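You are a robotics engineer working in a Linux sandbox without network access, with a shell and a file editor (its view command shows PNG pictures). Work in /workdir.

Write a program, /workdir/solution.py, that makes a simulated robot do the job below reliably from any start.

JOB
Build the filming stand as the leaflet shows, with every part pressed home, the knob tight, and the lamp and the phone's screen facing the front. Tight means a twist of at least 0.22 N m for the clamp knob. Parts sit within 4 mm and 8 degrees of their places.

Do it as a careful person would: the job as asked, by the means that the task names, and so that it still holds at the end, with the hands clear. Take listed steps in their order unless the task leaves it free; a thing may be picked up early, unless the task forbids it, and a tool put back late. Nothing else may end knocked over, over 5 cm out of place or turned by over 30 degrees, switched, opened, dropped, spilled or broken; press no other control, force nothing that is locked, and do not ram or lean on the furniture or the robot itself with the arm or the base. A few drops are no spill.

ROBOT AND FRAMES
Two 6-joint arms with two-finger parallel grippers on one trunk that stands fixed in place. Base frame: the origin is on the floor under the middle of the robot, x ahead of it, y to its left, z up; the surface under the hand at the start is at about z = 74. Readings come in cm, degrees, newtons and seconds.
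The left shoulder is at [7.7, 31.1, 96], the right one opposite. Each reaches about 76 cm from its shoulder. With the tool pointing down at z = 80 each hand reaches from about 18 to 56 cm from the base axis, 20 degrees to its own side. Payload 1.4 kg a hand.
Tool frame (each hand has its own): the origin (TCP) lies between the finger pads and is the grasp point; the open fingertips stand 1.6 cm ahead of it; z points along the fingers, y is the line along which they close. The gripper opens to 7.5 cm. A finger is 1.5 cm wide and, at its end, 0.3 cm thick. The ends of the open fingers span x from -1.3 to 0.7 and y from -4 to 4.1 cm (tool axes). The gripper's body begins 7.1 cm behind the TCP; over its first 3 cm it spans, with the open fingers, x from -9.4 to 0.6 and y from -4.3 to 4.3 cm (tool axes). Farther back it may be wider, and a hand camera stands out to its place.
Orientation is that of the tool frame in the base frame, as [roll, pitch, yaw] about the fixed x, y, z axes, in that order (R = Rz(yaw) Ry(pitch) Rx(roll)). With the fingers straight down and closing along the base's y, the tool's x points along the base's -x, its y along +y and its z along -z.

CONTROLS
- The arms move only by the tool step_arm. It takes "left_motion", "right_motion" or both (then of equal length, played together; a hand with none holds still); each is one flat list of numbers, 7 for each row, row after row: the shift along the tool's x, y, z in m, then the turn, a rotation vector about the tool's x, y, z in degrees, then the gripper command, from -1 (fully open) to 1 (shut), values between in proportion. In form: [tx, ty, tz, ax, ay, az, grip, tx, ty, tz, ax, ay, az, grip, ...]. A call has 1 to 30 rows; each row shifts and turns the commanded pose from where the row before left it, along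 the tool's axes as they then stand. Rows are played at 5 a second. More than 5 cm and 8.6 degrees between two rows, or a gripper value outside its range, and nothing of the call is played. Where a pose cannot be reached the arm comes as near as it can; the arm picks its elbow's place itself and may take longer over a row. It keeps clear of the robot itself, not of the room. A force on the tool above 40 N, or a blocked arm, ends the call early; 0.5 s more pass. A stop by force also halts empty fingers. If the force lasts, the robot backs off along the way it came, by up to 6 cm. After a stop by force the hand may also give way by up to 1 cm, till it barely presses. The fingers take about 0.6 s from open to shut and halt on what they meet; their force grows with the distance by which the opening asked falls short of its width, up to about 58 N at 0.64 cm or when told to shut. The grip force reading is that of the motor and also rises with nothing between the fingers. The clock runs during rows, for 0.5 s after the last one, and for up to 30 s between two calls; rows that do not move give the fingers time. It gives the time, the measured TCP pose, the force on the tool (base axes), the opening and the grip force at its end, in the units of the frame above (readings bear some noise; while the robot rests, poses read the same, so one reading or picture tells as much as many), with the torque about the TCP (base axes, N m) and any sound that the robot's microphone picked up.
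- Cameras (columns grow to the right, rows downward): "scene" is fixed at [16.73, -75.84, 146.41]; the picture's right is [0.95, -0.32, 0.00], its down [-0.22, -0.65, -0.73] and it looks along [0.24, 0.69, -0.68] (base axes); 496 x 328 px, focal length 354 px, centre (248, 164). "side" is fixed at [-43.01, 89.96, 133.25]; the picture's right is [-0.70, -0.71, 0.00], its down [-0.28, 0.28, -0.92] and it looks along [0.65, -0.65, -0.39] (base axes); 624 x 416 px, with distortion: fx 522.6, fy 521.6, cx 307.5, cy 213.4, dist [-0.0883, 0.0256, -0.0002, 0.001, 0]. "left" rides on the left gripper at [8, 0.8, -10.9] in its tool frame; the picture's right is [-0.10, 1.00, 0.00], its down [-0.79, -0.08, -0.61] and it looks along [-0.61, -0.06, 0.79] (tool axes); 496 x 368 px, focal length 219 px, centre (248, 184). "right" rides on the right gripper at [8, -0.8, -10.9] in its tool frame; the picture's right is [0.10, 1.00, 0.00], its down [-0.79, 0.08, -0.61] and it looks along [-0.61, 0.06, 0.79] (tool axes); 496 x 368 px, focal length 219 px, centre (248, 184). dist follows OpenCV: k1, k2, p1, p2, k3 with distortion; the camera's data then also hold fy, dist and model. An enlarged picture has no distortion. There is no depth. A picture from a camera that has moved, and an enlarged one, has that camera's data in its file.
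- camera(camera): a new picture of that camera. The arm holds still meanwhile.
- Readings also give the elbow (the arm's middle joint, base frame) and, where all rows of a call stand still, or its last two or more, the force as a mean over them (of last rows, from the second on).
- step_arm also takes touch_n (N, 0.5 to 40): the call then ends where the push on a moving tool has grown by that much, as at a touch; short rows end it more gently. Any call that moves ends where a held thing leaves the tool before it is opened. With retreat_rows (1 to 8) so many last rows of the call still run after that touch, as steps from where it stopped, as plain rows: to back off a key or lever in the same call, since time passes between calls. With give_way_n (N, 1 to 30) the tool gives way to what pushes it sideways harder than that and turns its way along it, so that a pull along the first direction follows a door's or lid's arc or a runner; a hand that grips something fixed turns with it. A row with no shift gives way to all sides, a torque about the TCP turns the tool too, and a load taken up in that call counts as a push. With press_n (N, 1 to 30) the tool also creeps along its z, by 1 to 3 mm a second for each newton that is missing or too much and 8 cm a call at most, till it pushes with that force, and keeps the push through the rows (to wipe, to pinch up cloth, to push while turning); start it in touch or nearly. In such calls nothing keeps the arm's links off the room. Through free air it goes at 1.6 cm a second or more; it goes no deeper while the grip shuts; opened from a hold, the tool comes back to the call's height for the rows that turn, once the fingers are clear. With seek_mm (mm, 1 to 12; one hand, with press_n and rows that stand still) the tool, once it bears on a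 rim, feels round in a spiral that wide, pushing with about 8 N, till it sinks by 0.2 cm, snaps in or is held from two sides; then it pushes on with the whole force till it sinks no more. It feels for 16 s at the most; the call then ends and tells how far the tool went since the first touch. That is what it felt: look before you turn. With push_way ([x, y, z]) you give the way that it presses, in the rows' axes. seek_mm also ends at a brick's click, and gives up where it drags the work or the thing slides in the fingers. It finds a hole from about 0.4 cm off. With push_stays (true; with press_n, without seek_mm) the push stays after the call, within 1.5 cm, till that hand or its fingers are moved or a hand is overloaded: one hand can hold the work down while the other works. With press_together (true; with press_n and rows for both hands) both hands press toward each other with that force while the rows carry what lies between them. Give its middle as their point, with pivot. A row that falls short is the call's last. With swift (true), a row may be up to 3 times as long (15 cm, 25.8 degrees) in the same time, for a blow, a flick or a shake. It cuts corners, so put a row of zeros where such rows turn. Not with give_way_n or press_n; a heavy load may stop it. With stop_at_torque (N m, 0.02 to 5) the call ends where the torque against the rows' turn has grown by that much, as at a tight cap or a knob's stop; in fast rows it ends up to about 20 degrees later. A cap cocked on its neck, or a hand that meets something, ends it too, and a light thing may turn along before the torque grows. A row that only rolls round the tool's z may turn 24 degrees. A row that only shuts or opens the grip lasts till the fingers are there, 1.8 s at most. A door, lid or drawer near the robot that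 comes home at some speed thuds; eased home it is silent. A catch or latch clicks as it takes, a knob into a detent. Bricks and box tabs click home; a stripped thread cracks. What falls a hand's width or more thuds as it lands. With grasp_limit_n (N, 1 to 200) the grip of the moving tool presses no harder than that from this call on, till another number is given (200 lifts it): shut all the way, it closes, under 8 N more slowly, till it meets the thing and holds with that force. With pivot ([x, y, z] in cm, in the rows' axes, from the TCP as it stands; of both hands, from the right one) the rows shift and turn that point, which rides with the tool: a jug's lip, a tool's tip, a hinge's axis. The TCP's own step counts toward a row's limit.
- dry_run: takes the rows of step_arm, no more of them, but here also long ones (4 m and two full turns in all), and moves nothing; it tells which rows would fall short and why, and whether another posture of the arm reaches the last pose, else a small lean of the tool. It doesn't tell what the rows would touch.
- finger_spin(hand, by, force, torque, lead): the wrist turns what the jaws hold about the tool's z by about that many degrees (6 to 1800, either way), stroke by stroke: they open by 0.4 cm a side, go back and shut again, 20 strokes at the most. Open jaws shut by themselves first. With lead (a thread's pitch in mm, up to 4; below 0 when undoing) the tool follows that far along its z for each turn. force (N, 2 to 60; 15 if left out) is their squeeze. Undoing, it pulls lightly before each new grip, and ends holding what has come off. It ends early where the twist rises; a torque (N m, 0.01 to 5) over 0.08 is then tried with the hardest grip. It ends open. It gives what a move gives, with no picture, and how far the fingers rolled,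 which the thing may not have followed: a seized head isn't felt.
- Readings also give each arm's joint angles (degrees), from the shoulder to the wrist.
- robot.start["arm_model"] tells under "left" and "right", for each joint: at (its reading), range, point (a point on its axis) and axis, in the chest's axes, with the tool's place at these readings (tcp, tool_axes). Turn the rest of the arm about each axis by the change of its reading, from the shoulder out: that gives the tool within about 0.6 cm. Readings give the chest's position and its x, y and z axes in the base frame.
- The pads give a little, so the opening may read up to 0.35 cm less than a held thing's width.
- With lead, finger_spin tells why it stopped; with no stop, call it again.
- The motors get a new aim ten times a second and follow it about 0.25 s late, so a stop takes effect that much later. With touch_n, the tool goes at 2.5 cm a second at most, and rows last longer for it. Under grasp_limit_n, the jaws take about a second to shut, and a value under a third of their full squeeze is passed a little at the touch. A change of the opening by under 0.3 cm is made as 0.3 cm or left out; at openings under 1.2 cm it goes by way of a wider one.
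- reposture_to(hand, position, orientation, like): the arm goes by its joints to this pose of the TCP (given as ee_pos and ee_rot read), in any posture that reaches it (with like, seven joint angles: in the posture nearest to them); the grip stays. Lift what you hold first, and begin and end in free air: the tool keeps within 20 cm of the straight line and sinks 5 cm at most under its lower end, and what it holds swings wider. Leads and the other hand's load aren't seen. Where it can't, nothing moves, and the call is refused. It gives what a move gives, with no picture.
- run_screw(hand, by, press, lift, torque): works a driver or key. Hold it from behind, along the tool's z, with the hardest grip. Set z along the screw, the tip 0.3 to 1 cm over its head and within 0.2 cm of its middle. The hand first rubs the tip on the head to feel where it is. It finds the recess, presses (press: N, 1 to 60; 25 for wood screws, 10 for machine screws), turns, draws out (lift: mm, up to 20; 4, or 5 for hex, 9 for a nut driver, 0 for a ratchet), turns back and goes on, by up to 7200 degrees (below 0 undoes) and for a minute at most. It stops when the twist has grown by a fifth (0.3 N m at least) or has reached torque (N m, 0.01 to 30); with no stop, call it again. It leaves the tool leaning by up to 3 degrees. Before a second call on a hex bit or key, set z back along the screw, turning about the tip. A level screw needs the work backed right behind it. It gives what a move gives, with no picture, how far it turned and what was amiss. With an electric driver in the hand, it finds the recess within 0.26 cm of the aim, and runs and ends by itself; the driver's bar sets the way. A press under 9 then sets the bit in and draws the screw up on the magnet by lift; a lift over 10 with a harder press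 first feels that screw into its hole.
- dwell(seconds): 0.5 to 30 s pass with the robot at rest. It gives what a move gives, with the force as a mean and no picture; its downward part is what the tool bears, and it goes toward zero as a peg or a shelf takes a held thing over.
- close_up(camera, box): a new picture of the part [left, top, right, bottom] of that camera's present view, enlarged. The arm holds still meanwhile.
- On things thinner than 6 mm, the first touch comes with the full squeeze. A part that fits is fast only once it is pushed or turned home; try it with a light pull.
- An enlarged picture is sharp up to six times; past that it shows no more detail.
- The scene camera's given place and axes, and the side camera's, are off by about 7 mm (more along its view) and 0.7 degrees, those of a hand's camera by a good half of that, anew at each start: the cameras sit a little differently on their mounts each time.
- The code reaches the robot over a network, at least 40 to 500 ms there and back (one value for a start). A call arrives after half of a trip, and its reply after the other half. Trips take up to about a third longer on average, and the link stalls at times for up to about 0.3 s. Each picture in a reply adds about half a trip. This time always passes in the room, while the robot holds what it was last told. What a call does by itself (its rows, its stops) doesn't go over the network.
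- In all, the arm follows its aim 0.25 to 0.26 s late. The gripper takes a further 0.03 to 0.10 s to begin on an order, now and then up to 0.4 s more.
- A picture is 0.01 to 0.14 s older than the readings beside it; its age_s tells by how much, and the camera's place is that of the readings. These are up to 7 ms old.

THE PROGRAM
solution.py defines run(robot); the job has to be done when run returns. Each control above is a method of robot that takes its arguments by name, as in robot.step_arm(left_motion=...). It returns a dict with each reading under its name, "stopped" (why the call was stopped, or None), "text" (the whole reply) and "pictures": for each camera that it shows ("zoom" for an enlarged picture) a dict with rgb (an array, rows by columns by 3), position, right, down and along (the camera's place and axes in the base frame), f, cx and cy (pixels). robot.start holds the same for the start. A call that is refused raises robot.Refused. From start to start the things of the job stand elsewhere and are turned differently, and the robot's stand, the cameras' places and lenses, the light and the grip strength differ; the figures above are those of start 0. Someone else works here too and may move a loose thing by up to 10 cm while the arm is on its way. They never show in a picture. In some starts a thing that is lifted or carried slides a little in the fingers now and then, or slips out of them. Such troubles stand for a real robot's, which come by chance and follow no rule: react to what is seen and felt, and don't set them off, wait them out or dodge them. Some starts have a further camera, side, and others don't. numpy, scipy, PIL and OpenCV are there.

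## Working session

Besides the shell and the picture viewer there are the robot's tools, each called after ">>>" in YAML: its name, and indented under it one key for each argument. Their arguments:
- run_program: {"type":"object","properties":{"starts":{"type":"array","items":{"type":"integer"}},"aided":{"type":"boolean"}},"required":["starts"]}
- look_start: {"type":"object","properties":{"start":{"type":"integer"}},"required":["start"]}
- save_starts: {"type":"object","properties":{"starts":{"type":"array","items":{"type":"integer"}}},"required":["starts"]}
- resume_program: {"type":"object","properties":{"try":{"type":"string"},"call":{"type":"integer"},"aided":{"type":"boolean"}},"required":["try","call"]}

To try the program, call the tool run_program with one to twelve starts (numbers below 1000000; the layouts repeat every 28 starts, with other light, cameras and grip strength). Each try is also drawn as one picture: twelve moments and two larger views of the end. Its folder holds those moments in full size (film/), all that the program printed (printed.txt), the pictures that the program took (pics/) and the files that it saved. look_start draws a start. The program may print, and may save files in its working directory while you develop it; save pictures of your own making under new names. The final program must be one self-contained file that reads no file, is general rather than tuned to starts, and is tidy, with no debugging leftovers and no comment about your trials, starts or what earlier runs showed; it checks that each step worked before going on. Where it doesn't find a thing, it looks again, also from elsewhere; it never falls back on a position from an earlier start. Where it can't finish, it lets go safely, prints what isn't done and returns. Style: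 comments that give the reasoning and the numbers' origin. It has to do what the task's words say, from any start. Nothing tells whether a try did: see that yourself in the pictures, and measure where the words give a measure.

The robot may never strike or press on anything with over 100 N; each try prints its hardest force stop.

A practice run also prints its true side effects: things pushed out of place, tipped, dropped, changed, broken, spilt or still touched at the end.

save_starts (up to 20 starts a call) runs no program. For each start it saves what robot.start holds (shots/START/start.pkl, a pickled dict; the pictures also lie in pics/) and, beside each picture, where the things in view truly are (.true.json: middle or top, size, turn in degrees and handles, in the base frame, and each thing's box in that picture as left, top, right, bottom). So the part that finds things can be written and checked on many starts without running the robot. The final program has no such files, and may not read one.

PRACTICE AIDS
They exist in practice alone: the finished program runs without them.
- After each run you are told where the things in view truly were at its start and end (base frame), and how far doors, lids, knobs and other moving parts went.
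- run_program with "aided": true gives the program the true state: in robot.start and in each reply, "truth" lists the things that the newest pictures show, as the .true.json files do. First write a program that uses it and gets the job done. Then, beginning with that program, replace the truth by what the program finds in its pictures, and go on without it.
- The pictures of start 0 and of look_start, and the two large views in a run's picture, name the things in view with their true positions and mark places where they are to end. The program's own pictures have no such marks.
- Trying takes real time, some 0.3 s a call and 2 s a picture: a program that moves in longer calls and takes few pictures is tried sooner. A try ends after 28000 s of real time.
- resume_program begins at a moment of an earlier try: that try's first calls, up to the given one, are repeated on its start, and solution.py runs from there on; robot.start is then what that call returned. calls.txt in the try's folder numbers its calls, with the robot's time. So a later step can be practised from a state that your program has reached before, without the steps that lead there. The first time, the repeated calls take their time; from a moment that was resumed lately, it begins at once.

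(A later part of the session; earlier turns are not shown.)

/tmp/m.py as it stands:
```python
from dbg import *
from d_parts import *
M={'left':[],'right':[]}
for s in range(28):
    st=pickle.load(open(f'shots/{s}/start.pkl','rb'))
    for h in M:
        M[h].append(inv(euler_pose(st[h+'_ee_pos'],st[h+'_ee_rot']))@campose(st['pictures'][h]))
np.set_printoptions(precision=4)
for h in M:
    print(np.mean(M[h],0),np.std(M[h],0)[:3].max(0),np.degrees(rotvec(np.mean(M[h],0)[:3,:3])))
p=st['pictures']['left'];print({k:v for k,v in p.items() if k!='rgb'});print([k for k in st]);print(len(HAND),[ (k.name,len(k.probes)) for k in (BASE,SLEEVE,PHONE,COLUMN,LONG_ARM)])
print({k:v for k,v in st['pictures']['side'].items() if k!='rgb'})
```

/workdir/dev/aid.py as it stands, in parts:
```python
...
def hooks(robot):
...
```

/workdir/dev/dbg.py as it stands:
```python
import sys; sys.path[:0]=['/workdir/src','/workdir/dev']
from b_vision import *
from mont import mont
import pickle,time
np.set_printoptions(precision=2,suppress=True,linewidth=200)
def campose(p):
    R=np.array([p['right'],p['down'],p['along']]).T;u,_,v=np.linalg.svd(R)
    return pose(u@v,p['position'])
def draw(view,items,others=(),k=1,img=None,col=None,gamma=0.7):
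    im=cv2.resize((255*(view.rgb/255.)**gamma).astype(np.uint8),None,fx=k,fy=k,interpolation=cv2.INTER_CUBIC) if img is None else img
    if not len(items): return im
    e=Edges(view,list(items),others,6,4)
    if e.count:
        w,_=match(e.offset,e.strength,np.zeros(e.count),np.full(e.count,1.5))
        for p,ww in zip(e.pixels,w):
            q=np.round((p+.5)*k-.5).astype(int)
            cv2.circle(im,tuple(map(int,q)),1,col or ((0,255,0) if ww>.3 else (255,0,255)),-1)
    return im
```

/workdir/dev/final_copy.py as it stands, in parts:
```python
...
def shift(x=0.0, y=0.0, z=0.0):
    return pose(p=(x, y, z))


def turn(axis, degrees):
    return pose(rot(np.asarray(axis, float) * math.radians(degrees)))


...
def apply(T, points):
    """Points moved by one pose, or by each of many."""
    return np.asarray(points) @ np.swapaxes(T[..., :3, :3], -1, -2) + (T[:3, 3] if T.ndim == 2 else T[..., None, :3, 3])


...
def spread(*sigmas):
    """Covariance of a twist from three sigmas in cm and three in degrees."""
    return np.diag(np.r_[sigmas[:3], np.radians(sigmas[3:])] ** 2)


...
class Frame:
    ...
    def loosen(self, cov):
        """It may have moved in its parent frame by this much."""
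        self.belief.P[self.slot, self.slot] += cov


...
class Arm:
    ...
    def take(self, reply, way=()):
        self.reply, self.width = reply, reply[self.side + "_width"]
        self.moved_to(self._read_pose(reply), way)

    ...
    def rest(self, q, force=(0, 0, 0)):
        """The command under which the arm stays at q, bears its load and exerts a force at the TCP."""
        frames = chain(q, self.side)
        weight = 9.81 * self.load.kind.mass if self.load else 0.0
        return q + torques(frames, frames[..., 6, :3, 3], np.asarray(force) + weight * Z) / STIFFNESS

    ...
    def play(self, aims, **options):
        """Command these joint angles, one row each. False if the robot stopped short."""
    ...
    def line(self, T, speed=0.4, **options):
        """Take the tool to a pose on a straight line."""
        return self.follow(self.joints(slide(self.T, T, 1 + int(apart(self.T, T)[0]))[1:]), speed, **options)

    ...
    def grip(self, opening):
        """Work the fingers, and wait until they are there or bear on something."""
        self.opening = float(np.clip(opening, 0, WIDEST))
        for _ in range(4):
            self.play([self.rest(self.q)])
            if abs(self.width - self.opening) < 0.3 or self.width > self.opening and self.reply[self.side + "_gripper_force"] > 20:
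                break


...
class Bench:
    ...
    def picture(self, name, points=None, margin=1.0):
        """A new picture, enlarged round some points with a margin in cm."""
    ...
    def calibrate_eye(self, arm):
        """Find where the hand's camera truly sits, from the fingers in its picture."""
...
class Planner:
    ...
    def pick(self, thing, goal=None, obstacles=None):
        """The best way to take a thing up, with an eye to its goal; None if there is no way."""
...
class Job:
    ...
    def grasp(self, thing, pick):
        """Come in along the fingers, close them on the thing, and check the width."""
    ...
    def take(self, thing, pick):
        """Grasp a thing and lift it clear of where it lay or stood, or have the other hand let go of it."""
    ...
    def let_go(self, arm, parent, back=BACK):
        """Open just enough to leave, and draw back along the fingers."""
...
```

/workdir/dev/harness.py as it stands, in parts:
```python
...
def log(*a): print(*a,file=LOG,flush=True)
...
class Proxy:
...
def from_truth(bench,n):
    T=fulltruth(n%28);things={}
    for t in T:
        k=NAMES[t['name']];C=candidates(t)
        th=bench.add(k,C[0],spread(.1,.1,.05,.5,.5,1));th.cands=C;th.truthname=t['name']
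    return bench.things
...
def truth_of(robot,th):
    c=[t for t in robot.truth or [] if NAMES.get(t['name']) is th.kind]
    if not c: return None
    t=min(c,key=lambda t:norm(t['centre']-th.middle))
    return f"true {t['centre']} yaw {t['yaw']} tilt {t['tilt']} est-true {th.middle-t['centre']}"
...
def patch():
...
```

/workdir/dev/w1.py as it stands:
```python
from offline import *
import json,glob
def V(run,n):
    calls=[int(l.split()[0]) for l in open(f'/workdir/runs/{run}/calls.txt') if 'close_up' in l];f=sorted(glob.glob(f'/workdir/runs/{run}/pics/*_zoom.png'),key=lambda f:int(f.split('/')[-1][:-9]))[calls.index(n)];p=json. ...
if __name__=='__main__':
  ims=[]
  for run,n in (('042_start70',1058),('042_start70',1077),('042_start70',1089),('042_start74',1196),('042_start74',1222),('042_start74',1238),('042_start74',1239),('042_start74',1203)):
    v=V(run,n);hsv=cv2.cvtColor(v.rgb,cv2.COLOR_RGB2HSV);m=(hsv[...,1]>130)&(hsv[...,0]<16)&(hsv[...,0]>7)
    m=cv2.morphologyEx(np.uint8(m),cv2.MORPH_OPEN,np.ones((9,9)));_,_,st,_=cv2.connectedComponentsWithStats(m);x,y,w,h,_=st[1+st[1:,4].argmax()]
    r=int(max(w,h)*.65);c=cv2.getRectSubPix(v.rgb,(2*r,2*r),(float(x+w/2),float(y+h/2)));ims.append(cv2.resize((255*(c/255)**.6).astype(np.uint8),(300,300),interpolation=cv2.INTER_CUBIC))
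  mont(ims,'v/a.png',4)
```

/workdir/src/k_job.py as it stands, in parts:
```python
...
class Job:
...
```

```bash
cd /workdir; cat dev/m.py; ./py dev/m.py 047_start87 3 520 o232 o234 o236 o237 o238 o241; sed -n 1,200p src/b_vision.py
```

```text
# m.py run-folder out cols size files...
import sys,glob
from dbg import *
d=sorted(glob.glob('/workdir/runs/*'+sys.argv[1]))[-1]
ims=[]
for f in sys.argv[4:]:
    p=glob.glob(f'{d}/{f}*.jpg')+glob.glob(f'{d}/pics/{f}*.png')+glob.glob(f'{d}/film/{f}*.png')
    ims.append(cv2.imread(sorted(p)[0])[...,::-1].copy())
w=int(sys.argv[3]);mont(ims,'v/a.png',int(sys.argv[2]),size=(w,w*3//4))
from a_geom import *

# --------------------------------------------------------------------------------------
# Pictures, and fitting a shape's edges to them.
# --------------------------------------------------------------------------------------
class View:
    """A picture with its pinhole data and the camera's pose."""

    def __init__(self, picture, camera, covers=(), balls=()):
        self.rgb = picture["rgb"]
        self.f, self.centre = picture["f"], np.array([picture["cx"], picture["cy"]]) - 0.5
        self.size = np.array(self.rgb.shape[1::-1])
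        self.camera = camera
        self.covers = list(covers)  # (shape, pose in the camera's frame) of the hand and its load
        self.balls = balls          # (centre, radius) of the arms' links

    def project(self, points):
        local = apply(inv(self.camera), points)
        return local[..., :2] / np.maximum(local[..., 2:], 0.5) * self.f + self.centre

    def ground(self, pixels, height):
        """Where the pixels' rays meet level planes."""
        rays = np.concatenate([(pixels - self.centre) / self.f, np.ones(pixels.shape[:-1] + (1,))], -1) @ self.camera[:3, :3].T
        return self.camera[:3, 3] + rays * ((height - self.camera[2, 3]) / np.minimum(rays[..., 2], -0.02))[..., None]

    def holds(self, pixels, margin=3):
        return ((pixels > margin) & (pixels < self.size - 1 - margin)).all(-1)

    @functools.lru_cache(8)
    def smooth(self, sigma):
        return cv2.GaussianBlur(self.rgb.astype(np.float32), (0, 0), sigma)

    def sample(self, pixels, sigma):
        grid = np.asarray(pixels, np.float32)
        return cv2.remap(self.smooth(sigma), grid[..., 0], grid[..., 1], cv2.INTER_LINEAR,
                         borderMode=cv2.BORDER_REPLICATE)

    def unhidden(self, points, others):
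        """Which points lie in the picture and behind neither the hand nor the other things."""
        eye = self.camera[:3, 3]
        seen = self.holds(self.project(points)) & ((points - eye) @ self.camera[:3, 2] > 2)
        for centre, radius in self.balls:
            seen &= ((np.linalg.norm(cross(unit(points - eye), centre - eye), axis=1) > radius)
                     | ((points - eye) @ (centre - eye) < (centre - eye) @ (centre - eye)))
        for shape, T in [(s, self.camera @ T) for s, T in self.covers] + list(others):
            rays = points[seen] - eye
            middle = apply(T, shape.middle) - eye
            near = np.flatnonzero(seen)[np.linalg.norm(cross(unit(rays), middle), axis=1) < shape.reach]
            if len(near):
                back = inv(T)
                seen[near] = ~shape.hides(apply(back, points[near]), apply(back, eye), 0.1)
        return seen


class Edges:
    """For the edge points of posed shapes in one view: the picture's edges that lie across them."""

    PEAKS = 5

    def __init__(self, view, items, others, search, gap):
        """search: how far to look to either side (pixels); gap: spacing of the points (pixels)."""
        self.view = view
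        eye = view.camera[:3, 3]
        parts = []
        for k, (shape, T) in enumerate(items):
            scale = view.f / max(norm(apply(T, shape.middle) - eye), 5)
            points, along, out, index = shape.outline(apply(inv(T), eye), max(1, round(gap / scale / shape.step)))
            points = apply(T, points)
            seen = view.unhidden(points, list(others) + items[:k] + items[k + 1:])
            dark = np.isin(shape.colour[index], ("black", "dark"))
            parts.append(np.c_[points, along @ T[:3, :3].T, out @ T[:3, :3].T, dark, np.full(len(index), k), index][seen])
        rows = np.vstack(parts)
        pixels = view.project(rows[:, :3])
        tangent = view.project(rows[:, :3] + 0.01 * rows[:, 3:6]) - pixels
        # Edges that run almost along the line of sight are too short to measure.
        keep = np.linalg.norm(tangent, axis=1) * np.linalg.norm(rows[:, :3] - eye, axis=1) > 0.003 * view.f
        rows, self.pixels, tangent = rows[keep], pixels[keep], unit(tangent[keep])
        self.points, self.item, self.index = rows[:, :3], rows[:, 10].astype(int), rows[:, 11].astype(int)
        self.normal = tangent[:, ::-1] * (1, -1)
        self.count = len(rows)
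        if self.count:
            outward = ((view.project(self.points + 0.01 * rows[:, 6:9]) - self.pixels) * self.normal).sum(1)
            self.rim = np.abs(rows[:, 6:9]).sum(1) > 0
            self._find(tangent, np.sign(outward) * rows[:, 9], search, gap)

    def _find(self, tangent, brighter, search, gap):
        pitch = 1 if search <= 30 else 2
        steps = np.arange(-int(search / pitch) - 2, int(search / pitch) + 3) * pitch
        line = self.pixels[:, None] + steps[:, None] * self.normal[:, None]
        sigma = 0.8 * pitch
        # Three parallel lines average the grain away along the edge.
        colours = sum(self.view.sample(line + k * min(gap / 3, 2.5) * tangent[:, None], sigma) for k in (-1, 0, 1)) / 3
        slope = colours[:, 2:] - colours[:, :-2]
        size = np.sqrt((slope ** 2).mean(2))
        left, mid, right = size[:, :-2], size[:, 1:-1], size[:, 2:]
        # An edge counts in full when it stands well above the grain and above 6 % of the brightness.
        floor = 2.5 * np.percentile(size, 35) + 0.06 * colours[:, 2:-2].mean(2)
        strength = mid ** 2 / (mid ** 2 + floor ** 2) * ((mid > left) & (mid >= right))
        # Sharpening puts a faint fringe beside every strong edge.
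        strength *= np.minimum(1, (mid / (0.5 * cv2.dilate(size, np.ones((1, 7), np.uint8))[:, 1:-1] + 1e-6)) ** 2)
        strength *= self.view.holds(line[:, 2:-2], 1)
        # A black part's silhouette is seldom brighter than what lies behind it.
        strength *= np.where(slope[:, 1:-1].sum(2) * brighter[:, None] < 0, 0.4, 1)
        place = steps[2:-2] + pitch * 0.5 * (left - right) / np.minimum(left - 2 * mid + right, -1e-6)
        best = np.argsort(-strength, axis=1)[:, :max(self.PEAKS, int(search / 4))]
        self.strength = np.take_along_axis(strength, best, 1)
        self.offset = np.where(self.strength > 0, np.take_along_axis(place, best, 1), 1e3)

    def jacobian(self, pivot):
        """Pixels that each point moves across its edge for a twist about the pivot."""
        view = self.view
        local = apply(inv(view.camera), self.points)
        across = np.c_[self.normal, -(self.normal * local[:, :2]).sum(1) / local[:, 2]] * (view.f / local[:, 2:])
        across = across @ view.camera[:3, :3].T
        return np.c_[across, cross(self.points - pivot, across)]


def match(offset, strength, moved, sigma):
    """Weight and residual of the picture edge that best explains each point."""
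    residual = offset - moved[:, None]
    weight = strength * np.exp(-0.5 * (residual / sigma[:, None]) ** 2)
    best = weight.argmax(1)[:, None]
    return np.take_along_axis(weight, best, 1)[:, 0], np.take_along_axis(residual, best, 1)[:, 0]


class Fit:
    """A fitted pose, with its covariance, the pictures' share of the information, and its support."""

    def __init__(self, T, cov, information, support, count):
        self.T, self.cov, self.information, self.support, self.count = T, cov, information, support, count
        self.score, self.clear = 0.0, False  # set by a search


RANDOM = np.random.default_rng(1)


def explore(J, offset, strength, mean, cov, blur):
    """The twist under the prior that puts most points on edges, by sampling ever closer round the best."""
    pick = RANDOM.permutation(len(J))[:260]
    J, offset, strength, blur = J[pick], offset[pick], strength[pick], blur[pick]
    root, precision = np.linalg.cholesky(cov), np.linalg.inv(cov)
    swing = np.linalg.norm(J @ root, axis=1)
    rows = np.arange(len(J))
    leaders = np.array([np.zeros(6), mean])
    for scale, count, keep in ((1.0, 700, 10), (0.4, 500, 6), (0.15, 300, 1)):
        sigma = np.maximum(0.3 * scale * swing, blur)
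        cell = sigma / 1.5
        grid = np.arange(-40, 41)[None, :, None] * cell[:, None, None]
        table = (strength[:, None] * np.exp(-0.5 * ((grid - offset[:, None]) / sigma[:, None, None]) ** 2)).max(2)
        trials = leaders[np.arange(count) % len(leaders)]
        trials[len(leaders):] += scale * RANDOM.standard_normal((count - len(leaders), 6)) @ root.T
        cells = np.clip(np.rint(trials @ J.T / cell), -40, 40).astype(int) + 40
        score = table[rows, cells].mean(1) - 0.004 * (((trials - mean) @ precision) * (trials - mean)).sum(1)
        leaders = trials[np.argsort(-score)[:keep]]
    return leaders[0]


def fit(views, items, T0, cov, others=(), start=None, rounds=3, wide=True):
    """Fit the pose of a rigid group of (shape, pose in the group) to views; prior T0 with covariance cov.

    wide: search the whole prior first; otherwise only descend from the start.
    """
    T = T0 if start is None else start
    precision = np.linalg.inv(cov)
    root = np.linalg.cholesky(cov)
    extent = max(norm(apply(P, s.middle)) + s.reach for s, P in items)
    doubt = math.sqrt(np.trace(cov[:3, :3])) + 0.6 * extent * math.sqrt(np.trace(cov[3:, 3:]))
    result = Fit(T, cov, np.zeros((6, 6)), 0.0, 0)
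    for stage in range(rounds):
        searching = wide and stage == 0
        found = []
        for view in views:
            scale = view.f / max(min(norm(apply(T @ P, s.middle) - view.camera[:3, 3]) for s, P in items), 8)
            search = np.clip(2 * doubt * scale, 8, 90) if searching else np.clip(0.25 * scale, 6, 14)
            edges = Edges(view, [(s, T @ P) for s, P in items], others, search, 4 if scale < 15 else 6)
            if edges.count:
                # The shapes are true to about 0.2 mm, and an edge is found to about 0.7 pixels.
                found.append((edges, np.full(edges.count, math.hypot(0.7, 0.02 * scale))))
        if sum(e.count for e, _ in found) < 8:
            return Fit(T, cov, np.zeros((6, 6)), 0.0, 0)
        J = np.vstack([e.jacobian(T[:3, 3]) for e, _ in found])
        peaks = max(e.offset.shape[1] for e, _ in found)
        offset, strength = (np.vstack([np.pad(getattr(e, name), ((0, 0), (0, peaks - e.offset.shape[1]))) for e, _ in found])
                            for name in ("offset", "strength"))
        blur = np.concatenate([b for _, b in found])
        mean = between(T, T0)
        twist = explore(J, offset, strength, mean, cov, 1.5 * blur) if searching else np.zeros(6)
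        # Neighbouring points share their errors, so many points count as some 40 independent ones.
        share = min(1.0, 40 * len(found) ** 0.5 / len(J))
        for widen in (3, 3, 2, 2, 1.5, 1.5, 1.5) if stage < rounds - 1 else (2, 1.5, 1.5, 1.5, 1.5):
            weight, residual = match(offset, strength, J @ twist, widen * blur)
            weighted = J.T * (share * weight / (0.6 * blur) ** 2)
            information = weighted @ J
            twist = twist + np.linalg.solve(information + precision, weighted @ residual + precision @ (mean - twist))
        T = nudge(T, twist)
        result = Fit(T, np.linalg.inv(information + precision), information, float(weight.mean()), len(J))
    return result
```

View /workdir/v/a.png

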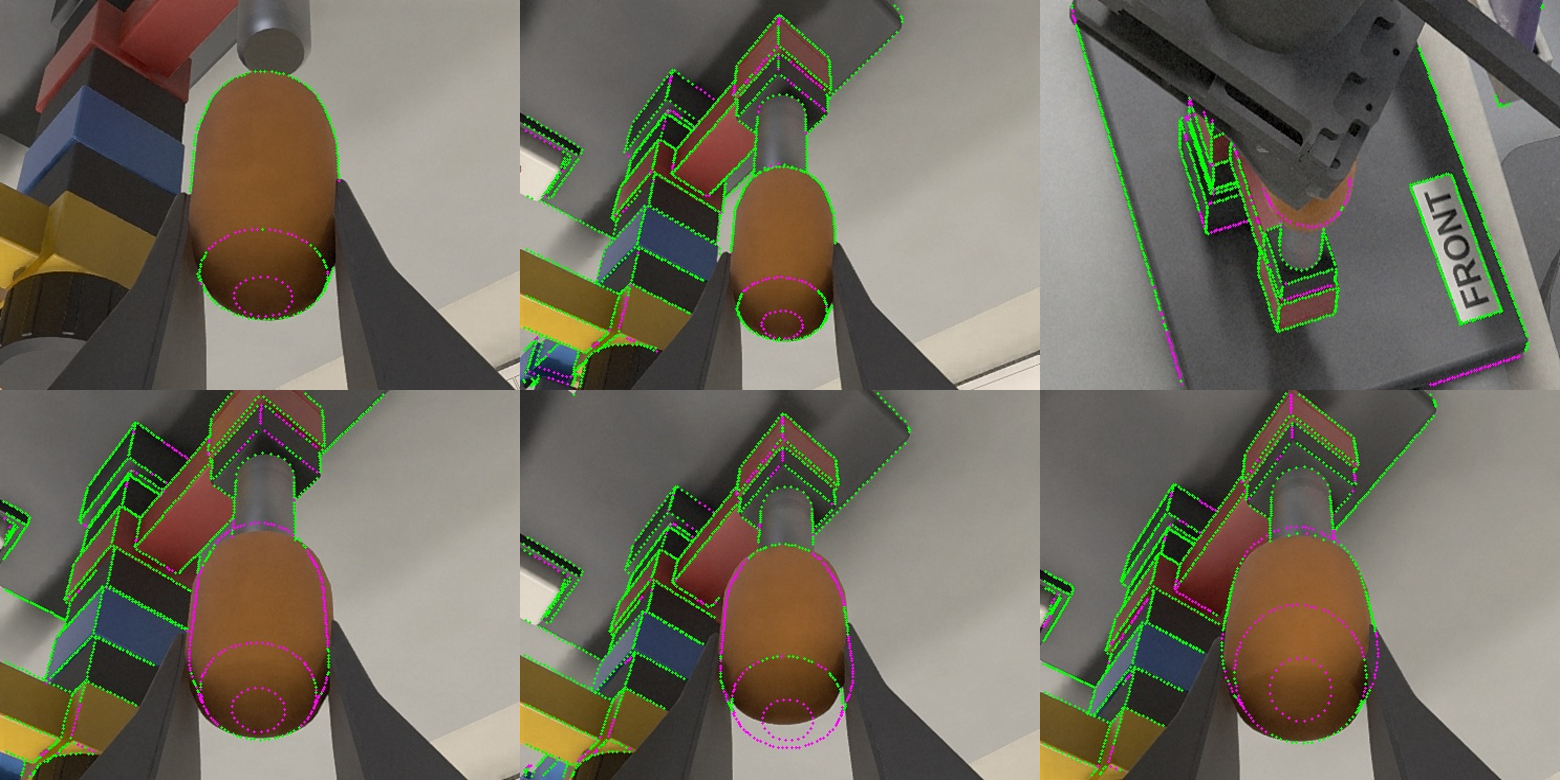

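```bash
cd /workdir; grep -l "grasp_limit\|FOAM" runs/*/log.txt dev/*.py; cat dev/w2.py | head -40; for r in 034 035 036 037 038 039 040; do echo $r; grep -i "foam\|limit\|width" runs/${r}_start18/log.txt | head -14 | cut -c1-200; done
```

```text
runs/020_start12/log.txt
from w1 import *
from scipy.optimize import least_squares
from scipy.spatial.transform import Rotation as Ro
base=WINDSCREEN.shape.solids[0].corners-[0,0,2]
def sq(s): return Shape([Solid(base*s,'orange')],.06)
cases=(('042_start70',1077,2.56),('042_start74',1196,2.52),('042_start74',1222,2.56),('042_start74',1240,2.56),('042_start70',1079,2.56))
for run,n,w in cases:
    v=V(run,n);hsv=cv2.cvtColor(v.rgb,cv2.COLOR_RGB2HSV);m=(hsv[...,1]>120)&(hsv[...,0]<17)&(hsv[...,0]>6)
    m=cv2.morphologyEx(np.uint8(m),cv2.MORPH_OPEN,np.ones((9,9)));_,lab,st,cen=cv2.connectedComponentsWithStats(m)
    side='right' if n==1196 else 'left';sg=1 if side=='left' else -1
    mount=pose(np.array([[-.1*sg,1,0],[-.79,-.08*sg,-.61],[-.61,-.06*sg,.79]]).T,[8,.8*sg,-10.9]);u,_,vt=np.linalg.svd(mount[:3,:3]);mount[:3,:3]=u@vt
    tool=v.camera@inv(mount)
    G={1077:(25,1.2),1196:(-90,.7),1222:(0,1.7),1240:(0,1.7),1079:(25,1.2)}[n]
    out=[]
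    for s in ((1,.7,1),(1,.76,1),(1,.8,1),(1,.85,1),(1.06,.76,1),(1.06,.8,1),(1.06,.8,1.06),(1.1,.8,1.1)):
        S=sq(np.array(s));best=None
        for a in (G[0],-G[0],G[0]-10,-G[0]+10):
            T=tool@shift(z=G[1])@turn(Y,180+a)
            f=fit([v],[(S,np.eye(4))],T,turned(tool)@spread(.5,.3,.5,3,8,3)@turned(tool).T)
            if best is None or f.support>best.support: best=f
        L=inv(tool)@best.T;out.append(f'{best.support:.2f}[{L[0,3]:.1f} {L[2,3]:.1f} {math.degrees(math.atan2(L[0,2],-L[2,2])):.0f}]')
    print(n,*out)
034
  width 3.47 want 3.6 off [-0.06  0.16 -0.33  0.02 -1.18 -0.37]
035
036
037
  width 2.63 want 3.1 off [-0.36  0.14 -0.13  0.09  0.03 -0.31]
038
  width 2.45 want 3.1 off [-0.47  0.15 -0.16 -0.24  0.18 -0.1 ]
  width 2.93 want 3.1 off [-0.07 -0.03 -0.    0.2  -0.27  0.18]
039
  width 2.62 want 3.1 off [-0.08  0.02 -0.03 -0.73 -0.34 -0.16]
  width 2.8 want 3.1 off [-0.03 -0.02  0.02  0.25 -0.26  0.03]
  width 2.7 want 3.1 off [ 0.   -0.01 -0.04 -0.23 -0.03  0.25]
  width 2.83 want 3.1 off [ 0.04 -0.14  0.05  0.01 -0.08  0.03]
  width 2.76 want 3.1 off [-0.02  0.03  0.08  0.06 -0.2  -0.06]
040
  width 2.42 want 3.1 off [-0.06  0.01  0.07 -0.53 -0.38 -0.67]
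  width 2.54 want 3.1 off [-0.14 -0.11  0.02  0.52 -0.28  0.63]
  width 2.98 want 3.1 off [-0.08 -0.07 -0.02  0.19  0.14 -0.15]
```

```bash
cd /workdir; cat > dev/x6.py <<'E'
# foam grip experiment
from aid import *
def go(robot):
  try:
    R=Proxy(robot);hooks(R);patch();j=Job(R);b=j.bench
    from_truth(b,90)
    for t in b.things: t.checked=t.sure=True;t.loosen(spread(.5,.5,.1,1,1,3))
    th=b.all(WINDSCREEN)[0];pick=j.planner.pick(th);arm=pick.arm;b.calibrate_eye(arm)
    def show(tag,pic=True):
        r=arm.reply;s=arm.side
        if pic:
            v=b.picture(s,apply(arm.T,np.array([(0,0,0.7)])),3.5);cv2.imwrite(f'g{R.n:03d}.jpg',v.rgb[...,::-1])
        log('FOAM',R.n,tag,'w',r[s+'_width'],'F',r[s+'_gripper_force'],'stop',r['stopped'],truth_of(R,th) if pic else '')
    grip=Arm.grip
    def trial(limit,opening):
        def g(a,o):
            a.opening=opening;a.play([a.rest(a.q)],grasp_limit_n=limit);show(f'limit {limit} open {opening}',False)
            for k in range(3): a.play([a.rest(a.q)]*3);show('wait',k==2)
        Arm.grip=g
        try: j.grasp(th,pick)
        except Trouble as e: log(e)
        Arm.grip=grip
        T=arm.T
        for k in range(3):
            arm.line(shift(z=3)@T,.3);show('lift',k==2)
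        for k in range(2): arm.take(R.dwell(seconds=3));show('dwell')
        arm.line(shift(z=10)@T@turn(Y,20),1);show('up',False);arm.line(shift(z=3)@T,1);show('down')
        for k in range(2): arm.line(T,.2)
        j.let_go(arm,None);show('free');th.loosen(spread(.5,.5,.1,1,1,9))
    for a in ((3,0),(6,0),(10,0),(20,0),(200,2.5),(200,2.0),(200,0)): trial(*a)
  except Exception: log(traceback.format_exc())
E
cat > solution.py <<'E'
import sys; sys.path[:0]=['/workdir/dev','/workdir/src']
import x6
def run(robot): x6.go(robot)
E
```

```text
(no output)
```

>>> run_program:
  starts: [90]
  aided: true

```text
start 90: the program ran to its end; ended at 254 s after 195 calls; force stops 0; side effects: rig muff is still touched; picture: runs/048_start90/film.png
truly, at the start (base frame, cm): stand base middle [57.1, 3.6, 76.3], turned -13.0 degrees; spacer sleeve middle [52.2, 21.5, 75.5], turned 87.0 degrees; short stand arm middle [62.6, 22.3, 75.6], turned 5.0 degrees; spacer sleeve middle [34.6, 42.6, 75.5], turned -110.0 degrees; long stand arm middle [49.7, 37.0, 75.6], turned -36.0 degrees; spacer sleeve middle [50.8, 47.7, 75.5], turned 152.0 degrees; medium stand arm middle [38.2, 3.5, 75.6], turned -164.0 degrees; phone middle [56.6, -8.7, 78.6], turned -179.0 degrees; shutter remote middle [34.7, -37.0, 74.8], turned -105.0 degrees; square column middle [44.4, -16.7, 75.9], turned 2.0 degrees; clamp knob middle [43.1, -9.7, 75.6], turned -164.0 degrees; microphone middle [38.3, -21.9, 75.7], turned -58.0 degrees; foam windscreen middle [36.1, -26.3, 76.1], turned 78.0 degrees; video lamp middle [60.3, -34.8, 75.6], turned -21.0 degrees; phone cradle middle [56.6, -12.5, 77.1], turned 1.0 degrees; parts block middle [55.8, -25.7, 75.7], turned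 -89.0 degrees
truly, at the end (base frame, cm): stand base middle [57.1, 3.6, 76.3], turned -13.0 degrees; spacer sleeve middle [52.2, 21.5, 75.5], turned 87.0 degrees; short stand arm middle [62.6, 22.3, 75.6], turned 5.0 degrees; spacer sleeve middle [34.6, 42.6, 75.5], turned -110.0 degrees; long stand arm middle [49.7, 37.0, 75.6], turned -36.0 degrees; spacer sleeve middle [50.8, 47.7, 75.5], turned 152.0 degrees; medium stand arm middle [38.2, 3.5, 75.6], turned -164.0 degrees; phone middle [56.6, -8.7, 78.6], turned -179.0 degrees; shutter remote middle [34.7, -37.0, 74.8], turned -105.0 degrees; square column middle [44.4, -16.7, 75.9], turned 2.0 degrees; clamp knob middle [43.1, -9.7, 75.6], turned -164.0 degrees; microphone middle [38.5, -21.9, 75.7], turned -53.0 degrees; foam windscreen middle [37.4, -26.2, 79.3], turned -9.0 degrees; video lamp middle [60.3, -34.8, 75.6], turned -21.0 degrees; phone cradle middle [56.6, -12.5, 77.1], turned 1.0 degrees; parts block middle [55.8, -25.7, 75.7], turned -89.0 degrees
```

```bash
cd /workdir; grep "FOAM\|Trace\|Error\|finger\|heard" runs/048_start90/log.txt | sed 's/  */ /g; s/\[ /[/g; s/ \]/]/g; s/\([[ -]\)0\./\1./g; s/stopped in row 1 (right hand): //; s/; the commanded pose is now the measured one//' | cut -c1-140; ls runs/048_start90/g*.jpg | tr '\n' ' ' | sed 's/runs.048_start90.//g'
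```

```text
FOAM 12 limit 3 open 0 w 4.51 F .1 stop None 
FOAM 13 wait w 2.75 F 2.2 stop None 
FOAM 14 wait w 2.5 F 3.6 stop None 
FOAM 16 wait w 2.5 F 3.6 stop None true [36.2, -26.4, 76.2] yaw -3.0 tilt 88 est-true [-.21 .42 -.08]
FOAM 17 lift w 2.5 F 3.7 stop None 
FOAM 18 lift w 2.5 F 3.6 stop None 
FOAM 20 lift w 2.5 F 3.0 stop None true [36.1, -26.4, 79.0] yaw -3.0 tilt 88 est-true [-.11 .42 -2.88]
FOAM 22 dwell w 2.5 F 3.1 stop None true [36.1, -26.4, 79.0] yaw -3.0 tilt 88 est-true [-.11 .42 -2.88]
FOAM 24 dwell w 2.5 F 3.7 stop None true [36.1, -26.4, 79.0] yaw -3.0 tilt 88 est-true [-.11 .42 -2.88]
FOAM 25 up w 2.5 F 3.3 stop None 
FOAM 27 down w 2.5 F 3.7 stop None true [36.1, -26.2, 79.2] yaw -2.0 tilt 88 est-true [-.11 .22 -3.08]
FOAM 32 free w 3.68 F .1 stop None true [36.3, -26.3, 76.1] yaw -6.0 tilt 89 est-true [-.31 .32 .02]
FOAM 38 limit 6 open 0 w 3.58 F .0 stop None 
FOAM 39 wait w 2.5 F 3.6 stop None 
FOAM 40 wait w 2.24 F 8.1 stop None 
FOAM 42 wait w 2.24 F 7.6 stop None true [36.3, -26.3, 76.1] yaw -6.0 tilt 88 est-true [-. .04 .11]
FOAM 43 lift w 2.24 F 7.8 stop None 
FOAM 44 lift w 2.24 F 8.0 stop None 
FOAM 46 lift w 2.24 F 7.9 stop None true [36.2, -26.3, 79.0] yaw -5.0 tilt 88 est-true [.1 .04 -2.79]
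FOAM 48 dwell w 2.24 F 6.8 stop None true [36.2, -26.3, 79.0] yaw -5.0 tilt 88 est-true [.1 .04 -2.79]
FOAM 50 dwell w 2.24 F 7.1 stop None true [36.2, -26.3, 79.0] yaw -5.0 tilt 88 est-true [.1 .04 -2.79]
FOAM 51 up w 2.24 F 7.6 stop None 
FOAM 53 down w 2.24 F 7.4 stop None true [36.3, -26.2, 79.2] yaw -4.0 tilt 88 est-true [-. -.06 -2.99]
FOAM 58 free w 3.42 F .0 stop None true [36.3, -26.2, 76.1] yaw -7.0 tilt 89 est-true [-. -.06 .11]
FOAM 66 limit 10 open 0 w 3.94 F .0 stop None 
FOAM 67 wait w 2.43 F 7.7 stop None 
FOAM 68 wait w 2.14 F 9.5 stop None 
FOAM 70 wait w 2.14 F 9.2 stop None true [36.5, -26.3, 76.1] yaw -7.0 tilt 88 est-true [-.07 .11 .1]
FOAM 71 lift w 2.14 F 9.3 stop None 
FOAM 72 lift w 2.14 F 9.1 stop None 
FOAM 74 lift w 2.14 F 9.5 stop None true [36.3, -26.3, 79.0] yaw -7.0 tilt 88 est-true [.13 .11 -2.8]
FOAM 76 dwell w 2.14 F 9.2 stop None true [36.3, -26.3, 79.1] yaw -7.0 tilt 88 est-true [.13 .11 -2.9]
FOAM 78 dwell w 2.14 F 9.3 stop None true [36.3, -26.3, 79.1] yaw -7.0 tilt 88 est-true [.13 .11 -2.9]
FOAM 79 up w 2.14 F 9.8 stop None 
FOAM 81 down w 2.14 F 9.3 stop None true [36.5, -26.1, 79.3] yaw -7.0 tilt 88 est-true [-.07 -.09 -3.1]
FOAM 86 free w 3.36 F .1 stop None true [36.3, -26.1, 76.1] yaw -7.0 tilt 89 est-true [.13 -.09 .1]
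FOAM 94 limit 20 open 0 w 3.9 F .1 stop None 
FOAM 95 wait w 2.4 F 10.7 stop None 
FOAM 96 wait w 1.98 F 15.4 stop None 
FOAM 98 wait w 1.95 F 16.6 stop None true [36.5, -26.1, 76.1] yaw -9.0 tilt 89 est-true [. .05 .1]
FOAM 99 lift w 1.95 F 16.6 stop None 
FOAM 100 lift w 1.95 F 16.3 stop None 
FOAM 102 lift w 1.95 F 15.9 stop None true [36.3, -26.2, 79.0] yaw -8.0 tilt 88 est-true [.2 .15 -2.8]
FOAM 104 dwell w 1.95 F 15.7 stop None true [36.3, -26.1, 79.0] yaw -8.0 tilt 88 est-true [.2 .05 -2.8]
FOAM 106 dwell w 1.95 F 16.3 stop None true [36.4, -26.1, 79.1] yaw -9.0 tilt 88 est-true [.1 .05 -2.9]
FOAM 107 up w 1.95 F 16.4 stop None 
FOAM 109 down w 1.95 F 16.3 stop None true [36.5, -25.9, 79.3] yaw -8.0 tilt 88 est-true [. -.15 -3.1]
FOAM 114 free w 3.14 F .0 stop None true [36.4, -25.9, 76.1] yaw -7.0 tilt 89 est-true [.1 -.15 .1]
FOAM 120 limit 200 open 2.5 w 2.5 F 3.1 stop the held thing left the tool 
FOAM 122 wait w 2.5 F 3.0 stop None 
FOAM 123 wait w 2.5 F 3.0 stop None 
FOAM 125 wait w 2.5 F 2.9 stop None true [36.7, -26.0, 76.2] yaw -10.0 tilt 89 est-true [-.04 .09 -.05]
FOAM 126 lift w 2.5 F 3.4 stop None 
FOAM 127 lift w 2.5 F 3.0 stop None 
FOAM 129 lift w 2.5 F 3.7 stop None true [36.7, -26.0, 79.0] yaw -10.0 tilt 88 est-true [-.04 .09 -2.85]
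FOAM 131 dwell w 2.5 F 3.2 stop None true [36.7, -26.0, 79.0] yaw -10.0 tilt 88 est-true [-.04 .09 -2.85]
FOAM 133 dwell w 2.5 F 4.1 stop None true [36.8, -26.0, 79.0] yaw -10.0 tilt 88 est-true [-.14 .09 -2.85]
FOAM 134 up w 2.5 F 3.1 stop None 
FOAM 136 down w 2.5 F 3.8 stop None true [36.8, -25.9, 79.1] yaw -9.0 tilt 88 est-true [-.14 -.01 -2.95]
FOAM 141 free w 3.71 F .2 stop None true [36.6, -25.8, 76.1] yaw -8.0 tilt 89 est-true [.06 -.11 .05]
FOAM 148 limit 200 open 2.0 w 1.7 F 36.1 stop the held thing left the tool 
FOAM 150 wait w 2.14 F 10.0 stop None 
FOAM 151 wait w 2.14 F 10.1 stop None 
FOAM 153 wait w 2.14 F 9.2 stop None true [36.9, -25.9, 76.1] yaw -11.0 tilt 89 est-true [-.14 .04 .02]
FOAM 154 lift w 2.14 F 10.0 stop None 
FOAM 155 lift w 2.14 F 10.0 stop None 
FOAM 157 lift w 2.14 F 9.6 stop None true [36.8, -25.9, 79.0] yaw -11.0 tilt 89 est-true [-.04 .04 -2.88]
FOAM 159 dwell w 2.14 F 9.3 stop None true [36.9, -25.9, 79.0] yaw -11.0 tilt 89 est-true [-.14 .04 -2.88]
FOAM 161 dwell w 2.14 F 9.9 stop None true [36.9, -25.9, 79.1] yaw -11.0 tilt 89 est-true [-.14 .04 -2.98]
FOAM 162 up w 2.14 F 9.9 stop None 
FOAM 164 down w 2.14 F 9.8 stop None true [36.8, -25.7, 79.1] yaw -10.0 tilt 88 est-true [-.04 -.16 -2.98]
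FOAM 169 free w 3.33 F .0 stop None true [36.7, -25.8, 76.1] yaw -11.0 tilt 89 est-true [.06 -.06 .02]
FOAM 175 limit 200 open 0 w 1.63 F 54.7 stop None 
FOAM 176 wait w 1.63 F 55.6 stop None 
FOAM 177 wait w 1.63 F 55.2 stop None 
FOAM 179 wait w 1.6 F 55.0 stop None true [37.2, -25.8, 76.3] yaw -19.0 tilt 91 est-true [-.25 -.03 -.2]
FOAM 180 lift w 1.6 F 55.4 stop None 
FOAM 181 lift w 1.6 F 54.7 stop None 
FOAM 183 lift w 1.6 F 54.6 stop None true [37.4, -25.8, 79.2] yaw -18.0 tilt 91 est-true [-.45 -.03 -3.1]
FOAM 185 dwell w 1.6 F 54.7 stop None true [37.4, -25.8, 79.2] yaw -18.0 tilt 91 est-true [-.45 -.03 -3.1]
FOAM 187 dwell w 1.6 F 54.3 stop None true [37.4, -25.8, 79.2] yaw -18.0 tilt 91 est-true [-.45 -.03 -3.1]
FOAM 188 up w 1.6 F 55.1 stop None 
FOAM 190 down w 1.6 F 54.3 stop None true [37.4, -25.7, 79.4] yaw -18.0 tilt 91 est-true [-.45 -.13 -3.3]
FOAM 195 free w 2.85 F 2.4 stop None true [37.4, -26.2, 79.3] yaw -9.0 tilt 88 est-true [-.45 .37 -3.2]
g016.jpg g020.jpg g022.jpg g024.jpg g027.jpg g032.jpg g042.jpg g046.jpg g048.jpg g050.jpg g053.jpg g058.jpg g070.jpg g074.jpg g076.jpg g078.jpg g081.jpg g086.jpg g098.jpg g102.jpg g104.jpg g106.jpg g109.jpg g114.jpg g125.jpg g129.jpg g131.jpg g133.jpg g136.jpg g141.jpg g153.jpg g157.jpg g159.jpg g161.jpg g164.jpg g169.jpg g179.jpg g183.jpg g185.jpg g187.jpg g190.jpg g195.jpg 
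```

```bash
cd /workdir; ./py dev/m.py 048_start90 5 300 g020 g024 g027 g046 g053 g074 g081 g102 g109 g129 g136 g157 g164 g183 g195
```

```text
(no output)
```

View /workdir/v/a.png

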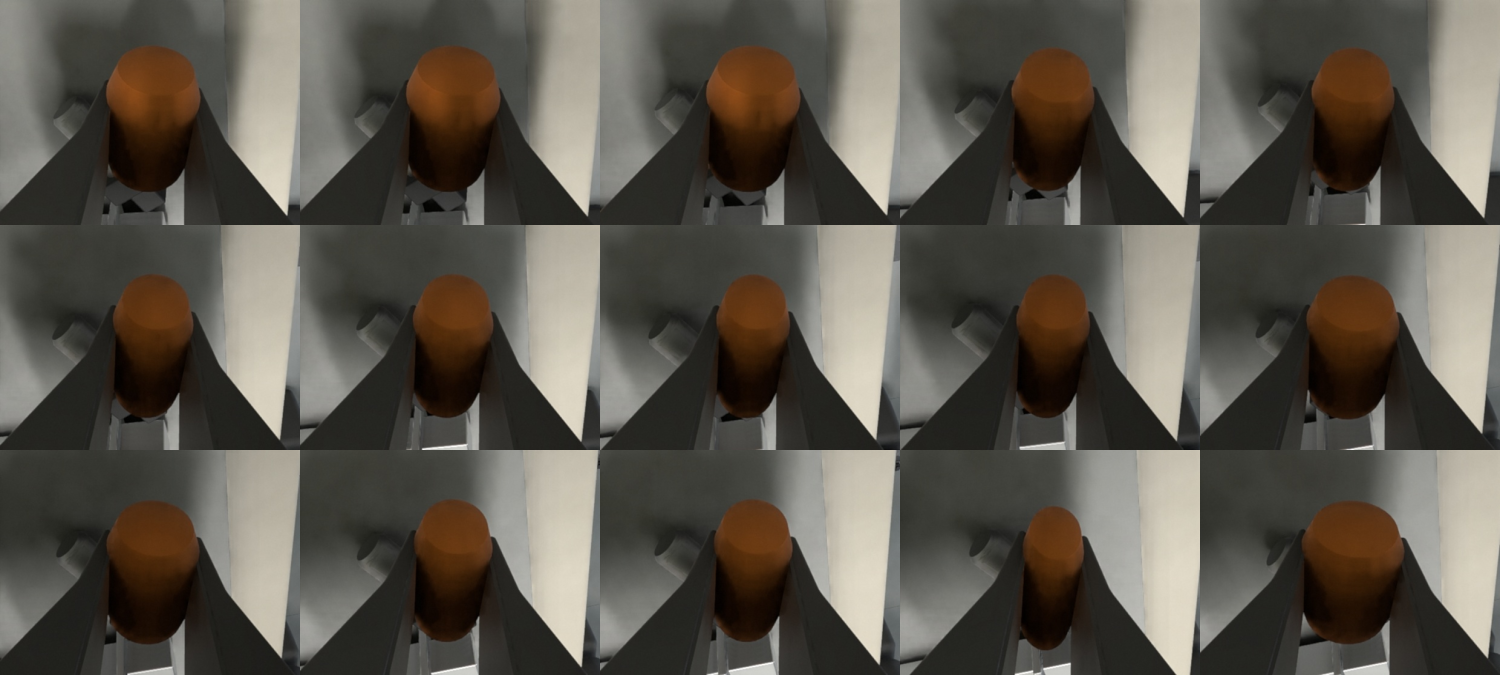

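```bash
cd /workdir; for d in runs/047_start89 runs/047_start91 runs/047_start84 runs/044_start75 runs/044_start76 runs/047_start90; do echo $d; awk '/STEP wind/{f=1} f' $d/log.txt | awk '/FIT/{f=1} f' | grep "windscreen sup\|tap\[\|snap\|sink\|SAYS" | grep -v "n 0 " | sed 's/  */ /g; s/\[ /[/g; s/ \]/]/g; s/\([[ -]\)0\./\1./g; s/windscreen//' | cut -c1-150 | head -13; done
```

```text
runs/047_start89
 o240 [994]  sup .62 n 60 d [-. -. -. .05 .08 -.08] true [37.7, 15.8, 91.1] yaw -34.0 tilt 0 est-true [.37 -.4 .14]
 o241 [997]  sup .74 n 96 d [.01 .02 -.03 -.02 .02 -.04] true [37.9, 16.2, 89.7] yaw -33.0 tilt 1 est-true [.38 -.44 .1]
 o242 [999]  sup .39 n 111 d [-2.2 5.11 1.33 -.09 .12 -.63] true [37.9, 16.2, 89.3] yaw -33.0 tilt 1 est-true [.33 -.36 .14]
 o244 [1001]  sup .46 n 245 d [-.35 -.73 1.39 -.09 .03 -.15] true [37.9, 16.2, 89.2] yaw -33.0 tilt 1 est-true [.39 -.39 .07]
 tap[1004] aim [-. .] hover [.02 -.03] land [-.06 -.] h -.87 rot [.1 .1 .]
 [1005 t=1873 cpu=162] sink off [-.05 .01 .07 .13 .25 .02] h .07
 [1007 t=1875.9] step_arm {} stopped: None {'heard': 'snap'}
 [1010 t=1879 cpu=162] push snap True lever 5.6
 o246 [1014]  sup .73 n 175 d [.01 -.06 .01 -.35 .3 -.1] true [37.8, 16.2, 86.1] yaw -32.0 tilt 0 est-true [.47 -.38 .07]
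 o247 [1016]  sup .62 n 35 d [.03 .02 -.09 -.11 .03 -.2] true [37.8, 16.2, 86.1] yaw -32.0 tilt 0 est-true [.47 -.37 .04]
 o248 [1017]  sup .67 n 55 d [-.05 -.08 .09 1.15 .5 -.29] true [37.8, 16.2, 86.1] yaw -32.0 tilt 0 est-true [.47 -.36 .01]
 o249 [1020]  sup .74 n 30 d [.01 . -.11 .07 .1 .03] true [37.8, 16.2, 86.1] yaw -32.0 tilt 0 est-true [.47 -.36 -.03]
 o250 [1021]  sup .74 n 59 d [.04 -.1 -.05 .67 .61 -.49] true [37.8, 16.2, 86.1] yaw -32.0 tilt 0 est-true [.46 -.38 -.05]
runs/047_start91
 o238 [997]  sup .63 n 37 d [.08 -.05 -.14 -.06 .02 .03] true [38.2, 20.9, 91.0] yaw -161.0 tilt 1 est-true [-.13 -.07 .1]
 o239 [1000]  sup .72 n 106 d [.01 -.01 -.02 .03 .01 -.02] true [38.5, 20.9, 90.0] yaw -162.0 tilt 1 est-true [-.17 -.07 .16]
 o241 [1003]  sup .41 n 118 d [.98 4.07 5.53 .01 -.29 .2] true [38.4, 20.9, 89.2] yaw -161.0 tilt 2 est-true [-.07 -.13 .17]
 o242 [1004]  sup .37 n 253 d [-.88 .54 1.03 3.26 3.32 -.8] true [38.4, 20.9, 89.2] yaw -161.0 tilt 2 est-true [-.5 .08 .47]
 tap[1009] aim [.01 .01] hover [-.4 .15] land [-.49 .18] h -.91 rot [.5 1.3 .1]
 [1014 t=1831 cpu=151] sink off [-.45 .17 1.15 .24 .37 .08] h 1.15
 [1019 t=1837.4] step_arm {} stopped: None {'heard': 'snap'}
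 [1022 t=1841 cpu=151] push snap True lever 2.9
 o244 [1026]  sup .69 n 180 d [-.06 .03 .07 .18 .43 .41] true [38.4, 20.9, 86.1] yaw -161.0 tilt 0 est-true [-.16 -.04 .17]
 o245 [1028]  sup .50 n 33 d [-.02 .01 .02 -.17 -.06 -.15] true [38.4, 20.9, 86.1] yaw -161.0 tilt 0 est-true [-.16 -.03 .18]
 o246 [1029]  sup .54 n 59 d [-.15 .01 -.91 -.05 -.26 .24] true [38.4, 20.9, 86.1] yaw -161.0 tilt 0 est-true [-.35 .13 .97]
 o247 [1034]  sup .69 n 29 d [.18 -.17 -.79 .92 .76 -.46] true [38.4, 20.9, 86.1] yaw -161.0 tilt 0 est-true [-.17 -.04 .22]
 o248 [1035]  sup .71 n 59 d [.04 -.13 .01 .79 .57 -.41] true [38.4, 20.9, 86.1] yaw -161.0 tilt 0 est-true [-.12 -.02 .04]
runs/047_start84
 o234 [1583]  sup .72 n 38 d [-.03 .02 .03 .19 -.03 -.09] true [37.3, 20.7, 91.3] yaw 43.0 tilt 2 est-true [-.37 .14 -.01]
 o235 [1587]  sup .72 n 94 d [-.12 .11 .13 .02 .05 -.17] true [37.4, 20.7, 90.1] yaw 45.0 tilt 2 est-true [-.34 .19 .05]
 o237 [1591]  sup .33 n 53 d [1.29 -4.12 4.12 -.08 .29 .01] true [37.4, 20.6, 89.3] yaw 44.0 tilt 2 est-true [-.37 .24 .15]
 o238 [1592]  sup .40 n 116 d [-1.31 1.23 1.16 -.03 3.35 .21] true [37.4, 20.6, 89.3] yaw 44.0 tilt 2 est-true [-1.07 .97 .66]
 tap[1598] aim [-.01 -.01] hover [-.68 .57] land [-.67 .54] h -.95 rot [1. 1.8 .4]
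 [1599 t=2656.3] step_arm {} stopped: None {'heard': 'snap'}
 [1603 t=2661 cpu=152] sink off [-.71 .58 .38 1.08 1.58 .33] h .38
 [1610 t=2669 cpu=152] push snap True lever .8
 o240 [1614]  sup .73 n 174 d [-.11 .07 .11 .31 .74 -.18] true [37.5, 20.6, 86.1] yaw 45.0 tilt 0 est-true [-.45 .32 .12]
 o241 [1616]  sup .54 n 37 d [-.02 .03 .02 -.18 . -.02] true [37.5, 20.6, 86.1] yaw 45.0 tilt 0 est-true [-.46 .33 .13]
 o242 [1617]  sup .52 n 59 d [-.13 .06 -.63 .18 .08 -.32] true [37.5, 20.6, 86.1] yaw 45.0 tilt 0 est-true [-.61 .46 .73]
 o243 [1622]  sup .64 n 28 d [.13 -.09 -.64 .48 .35 .47] true [37.5, 20.6, 86.1] yaw 45.0 tilt 0 est-true [-.49 .33 .19]
 o244 [1623]  sup .66 n 59 d [.04 -.14 .01 .56 .88 -.1] true [37.5, 20.6, 86.1] yaw 45.0 tilt 0 est-true [-.5 .31 .02]
runs/044_start75
runs/044_start76
 o264 [1404]  sup .64 n 63 d [-.02 .02 .02 -. .03 -.15] true [37.3, 20.5, 91.1] yaw -99.0 tilt 1 est-true [1.02 -.13 .21]
 o265 [1409]  sup .68 n 92 d [-.07 .04 .08 . .07 -.15] true [37.5, 20.5, 89.8] yaw -99.0 tilt 1 est-true [.96 -.03 .23]
 o266 [1414]  sup .33 n 107 d [-.83 .98 .49 -.06 -.09 .1] true [37.7, 20.5, 89.2] yaw -98.0 tilt 3 est-true [.96 -.11 .23]
 o267 [1415]  sup .35 n 84 d [1.05 -7.17 4.68 .03 .22 .05] true [37.7, 20.5, 89.2] yaw -98.0 tilt 3 est-true [.98 -.1 .24]
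 o268 [1416]  sup .26 n 125 d [-.86 .53 .98 .02 -.18 .05] true [37.7, 20.5, 89.2] yaw -98.0 tilt 3 est-true [.92 -.1 .21]
 tap[1419] aim [.01 .02] hover [.05 .03] land [-.07 .1] h -.82 rot [.1 .3 .2]
 [1424 t=2238 cpu=142] sink off [.03 .12 .9 .05 -.38 .19] h .90
 [1428 t=2243.2] step_arm {} stopped: None {'heard': 'snap'}
 [1430 t=2245 cpu=142] push snap True lever 1.3
 o270 [1434]  sup .74 n 177 d [-.13 .09 .16 .5 .88 -.08] true [37.6, 20.5, 86.1] yaw -99.0 tilt 0 est-true [.97 -.09 .16]
 o271 [1436]  sup .53 n 32 d [-.01 .01 .06 .08 .07 .06] true [37.6, 20.5, 86.1] yaw -99.0 tilt 0 est-true [.96 -.1 .16]
 o272 [1437]  sup .57 n 59 d [-.02 . .2 .99 1.19 -.61] true [37.6, 20.5, 86.1] yaw -99.0 tilt 0 est-true [.98 -.12 .08]
 o273 [1441]  sup .76 n 29 d [.06 .03 -.15 .13 .04 -.22] true [37.6, 20.5, 86.1] yaw -99.0 tilt 0 est-true [1. -.14 .03]
runs/047_start90
 o279 [1296]  sup .57 n 42 d [-. -.03 .09 .23 .07 .13] true [40.3, 22.8, 90.8] yaw -127.0 tilt 4 est-true [.33 -.18 .46]
 o280 [1300]  sup .36 n 124 d [-.03 -.94 .81 -6.03 1.54 -1.06] true [40.3, 22.8, 89.3] yaw -129.0 tilt 0 est-true [.41 -.63 .9]
 o281 [1308]  sup .42 n 30 d [-.84 1.85 -1.88 .04 -.17 -1.25] true [40.2, 22.8, 89.0] yaw -128.0 tilt 5 est-true [.44 -.68 .98]
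 o283 [1310]  sup .40 n 124 d [-.09 -.49 .35 -2.59 .44 -2.12] true [40.2, 22.8, 89.0] yaw -128.0 tilt 5 est-true [.4 -.96 1.03]
 tap[1317] aim [-.01 -.02] hover [-.07 -.98] land [-.06 -.96] h .92 rot [-2.3 -.3 -.6]
 tap[1323] aim [-.01 -.02] hover [-.02 -.89] land [.01 -.84] h .88 rot [-2.1 -.4 -.1]
 tap[1329] aim [-.02 -.03] hover [.01 -.8] land [.05 -.77] h .86 rot [-1.9 -.4 -.1]
 tap[1335] aim [-.03 -.03] hover [.05 -.77] land [.06 -.73] h .85 rot [-1.8 -.7 -.5]
 tap[1341] aim [-.02 -.03] hover [.09 -.72] land [.11 -.7] h .86 rot [-1.7 -.5 -.6]
 tap[1347] aim [-.02 -.03] hover [.13 -.67] land [.17 -.64] h .86 rot [-1.6 -1. -.3]
 tap[1353] aim [-.03 -.03] hover [.14 -.62] land [.2 -.59] h .86 rot [-1.4 -.5 .1]
 tap[1359] aim [-.04 -.03] hover [.17 -.59] land [.19 -.57] h .86 rot [-1.4 -.8 -.1]
 o284 [1366]  sup .45 n 124 d [-.19 -1.24 1.05 -6.16 -.37 .66] true [40.4, 23.2, 89.0] yaw -125.0 tilt 3 est-true [.32 -1.56 1.46]
```

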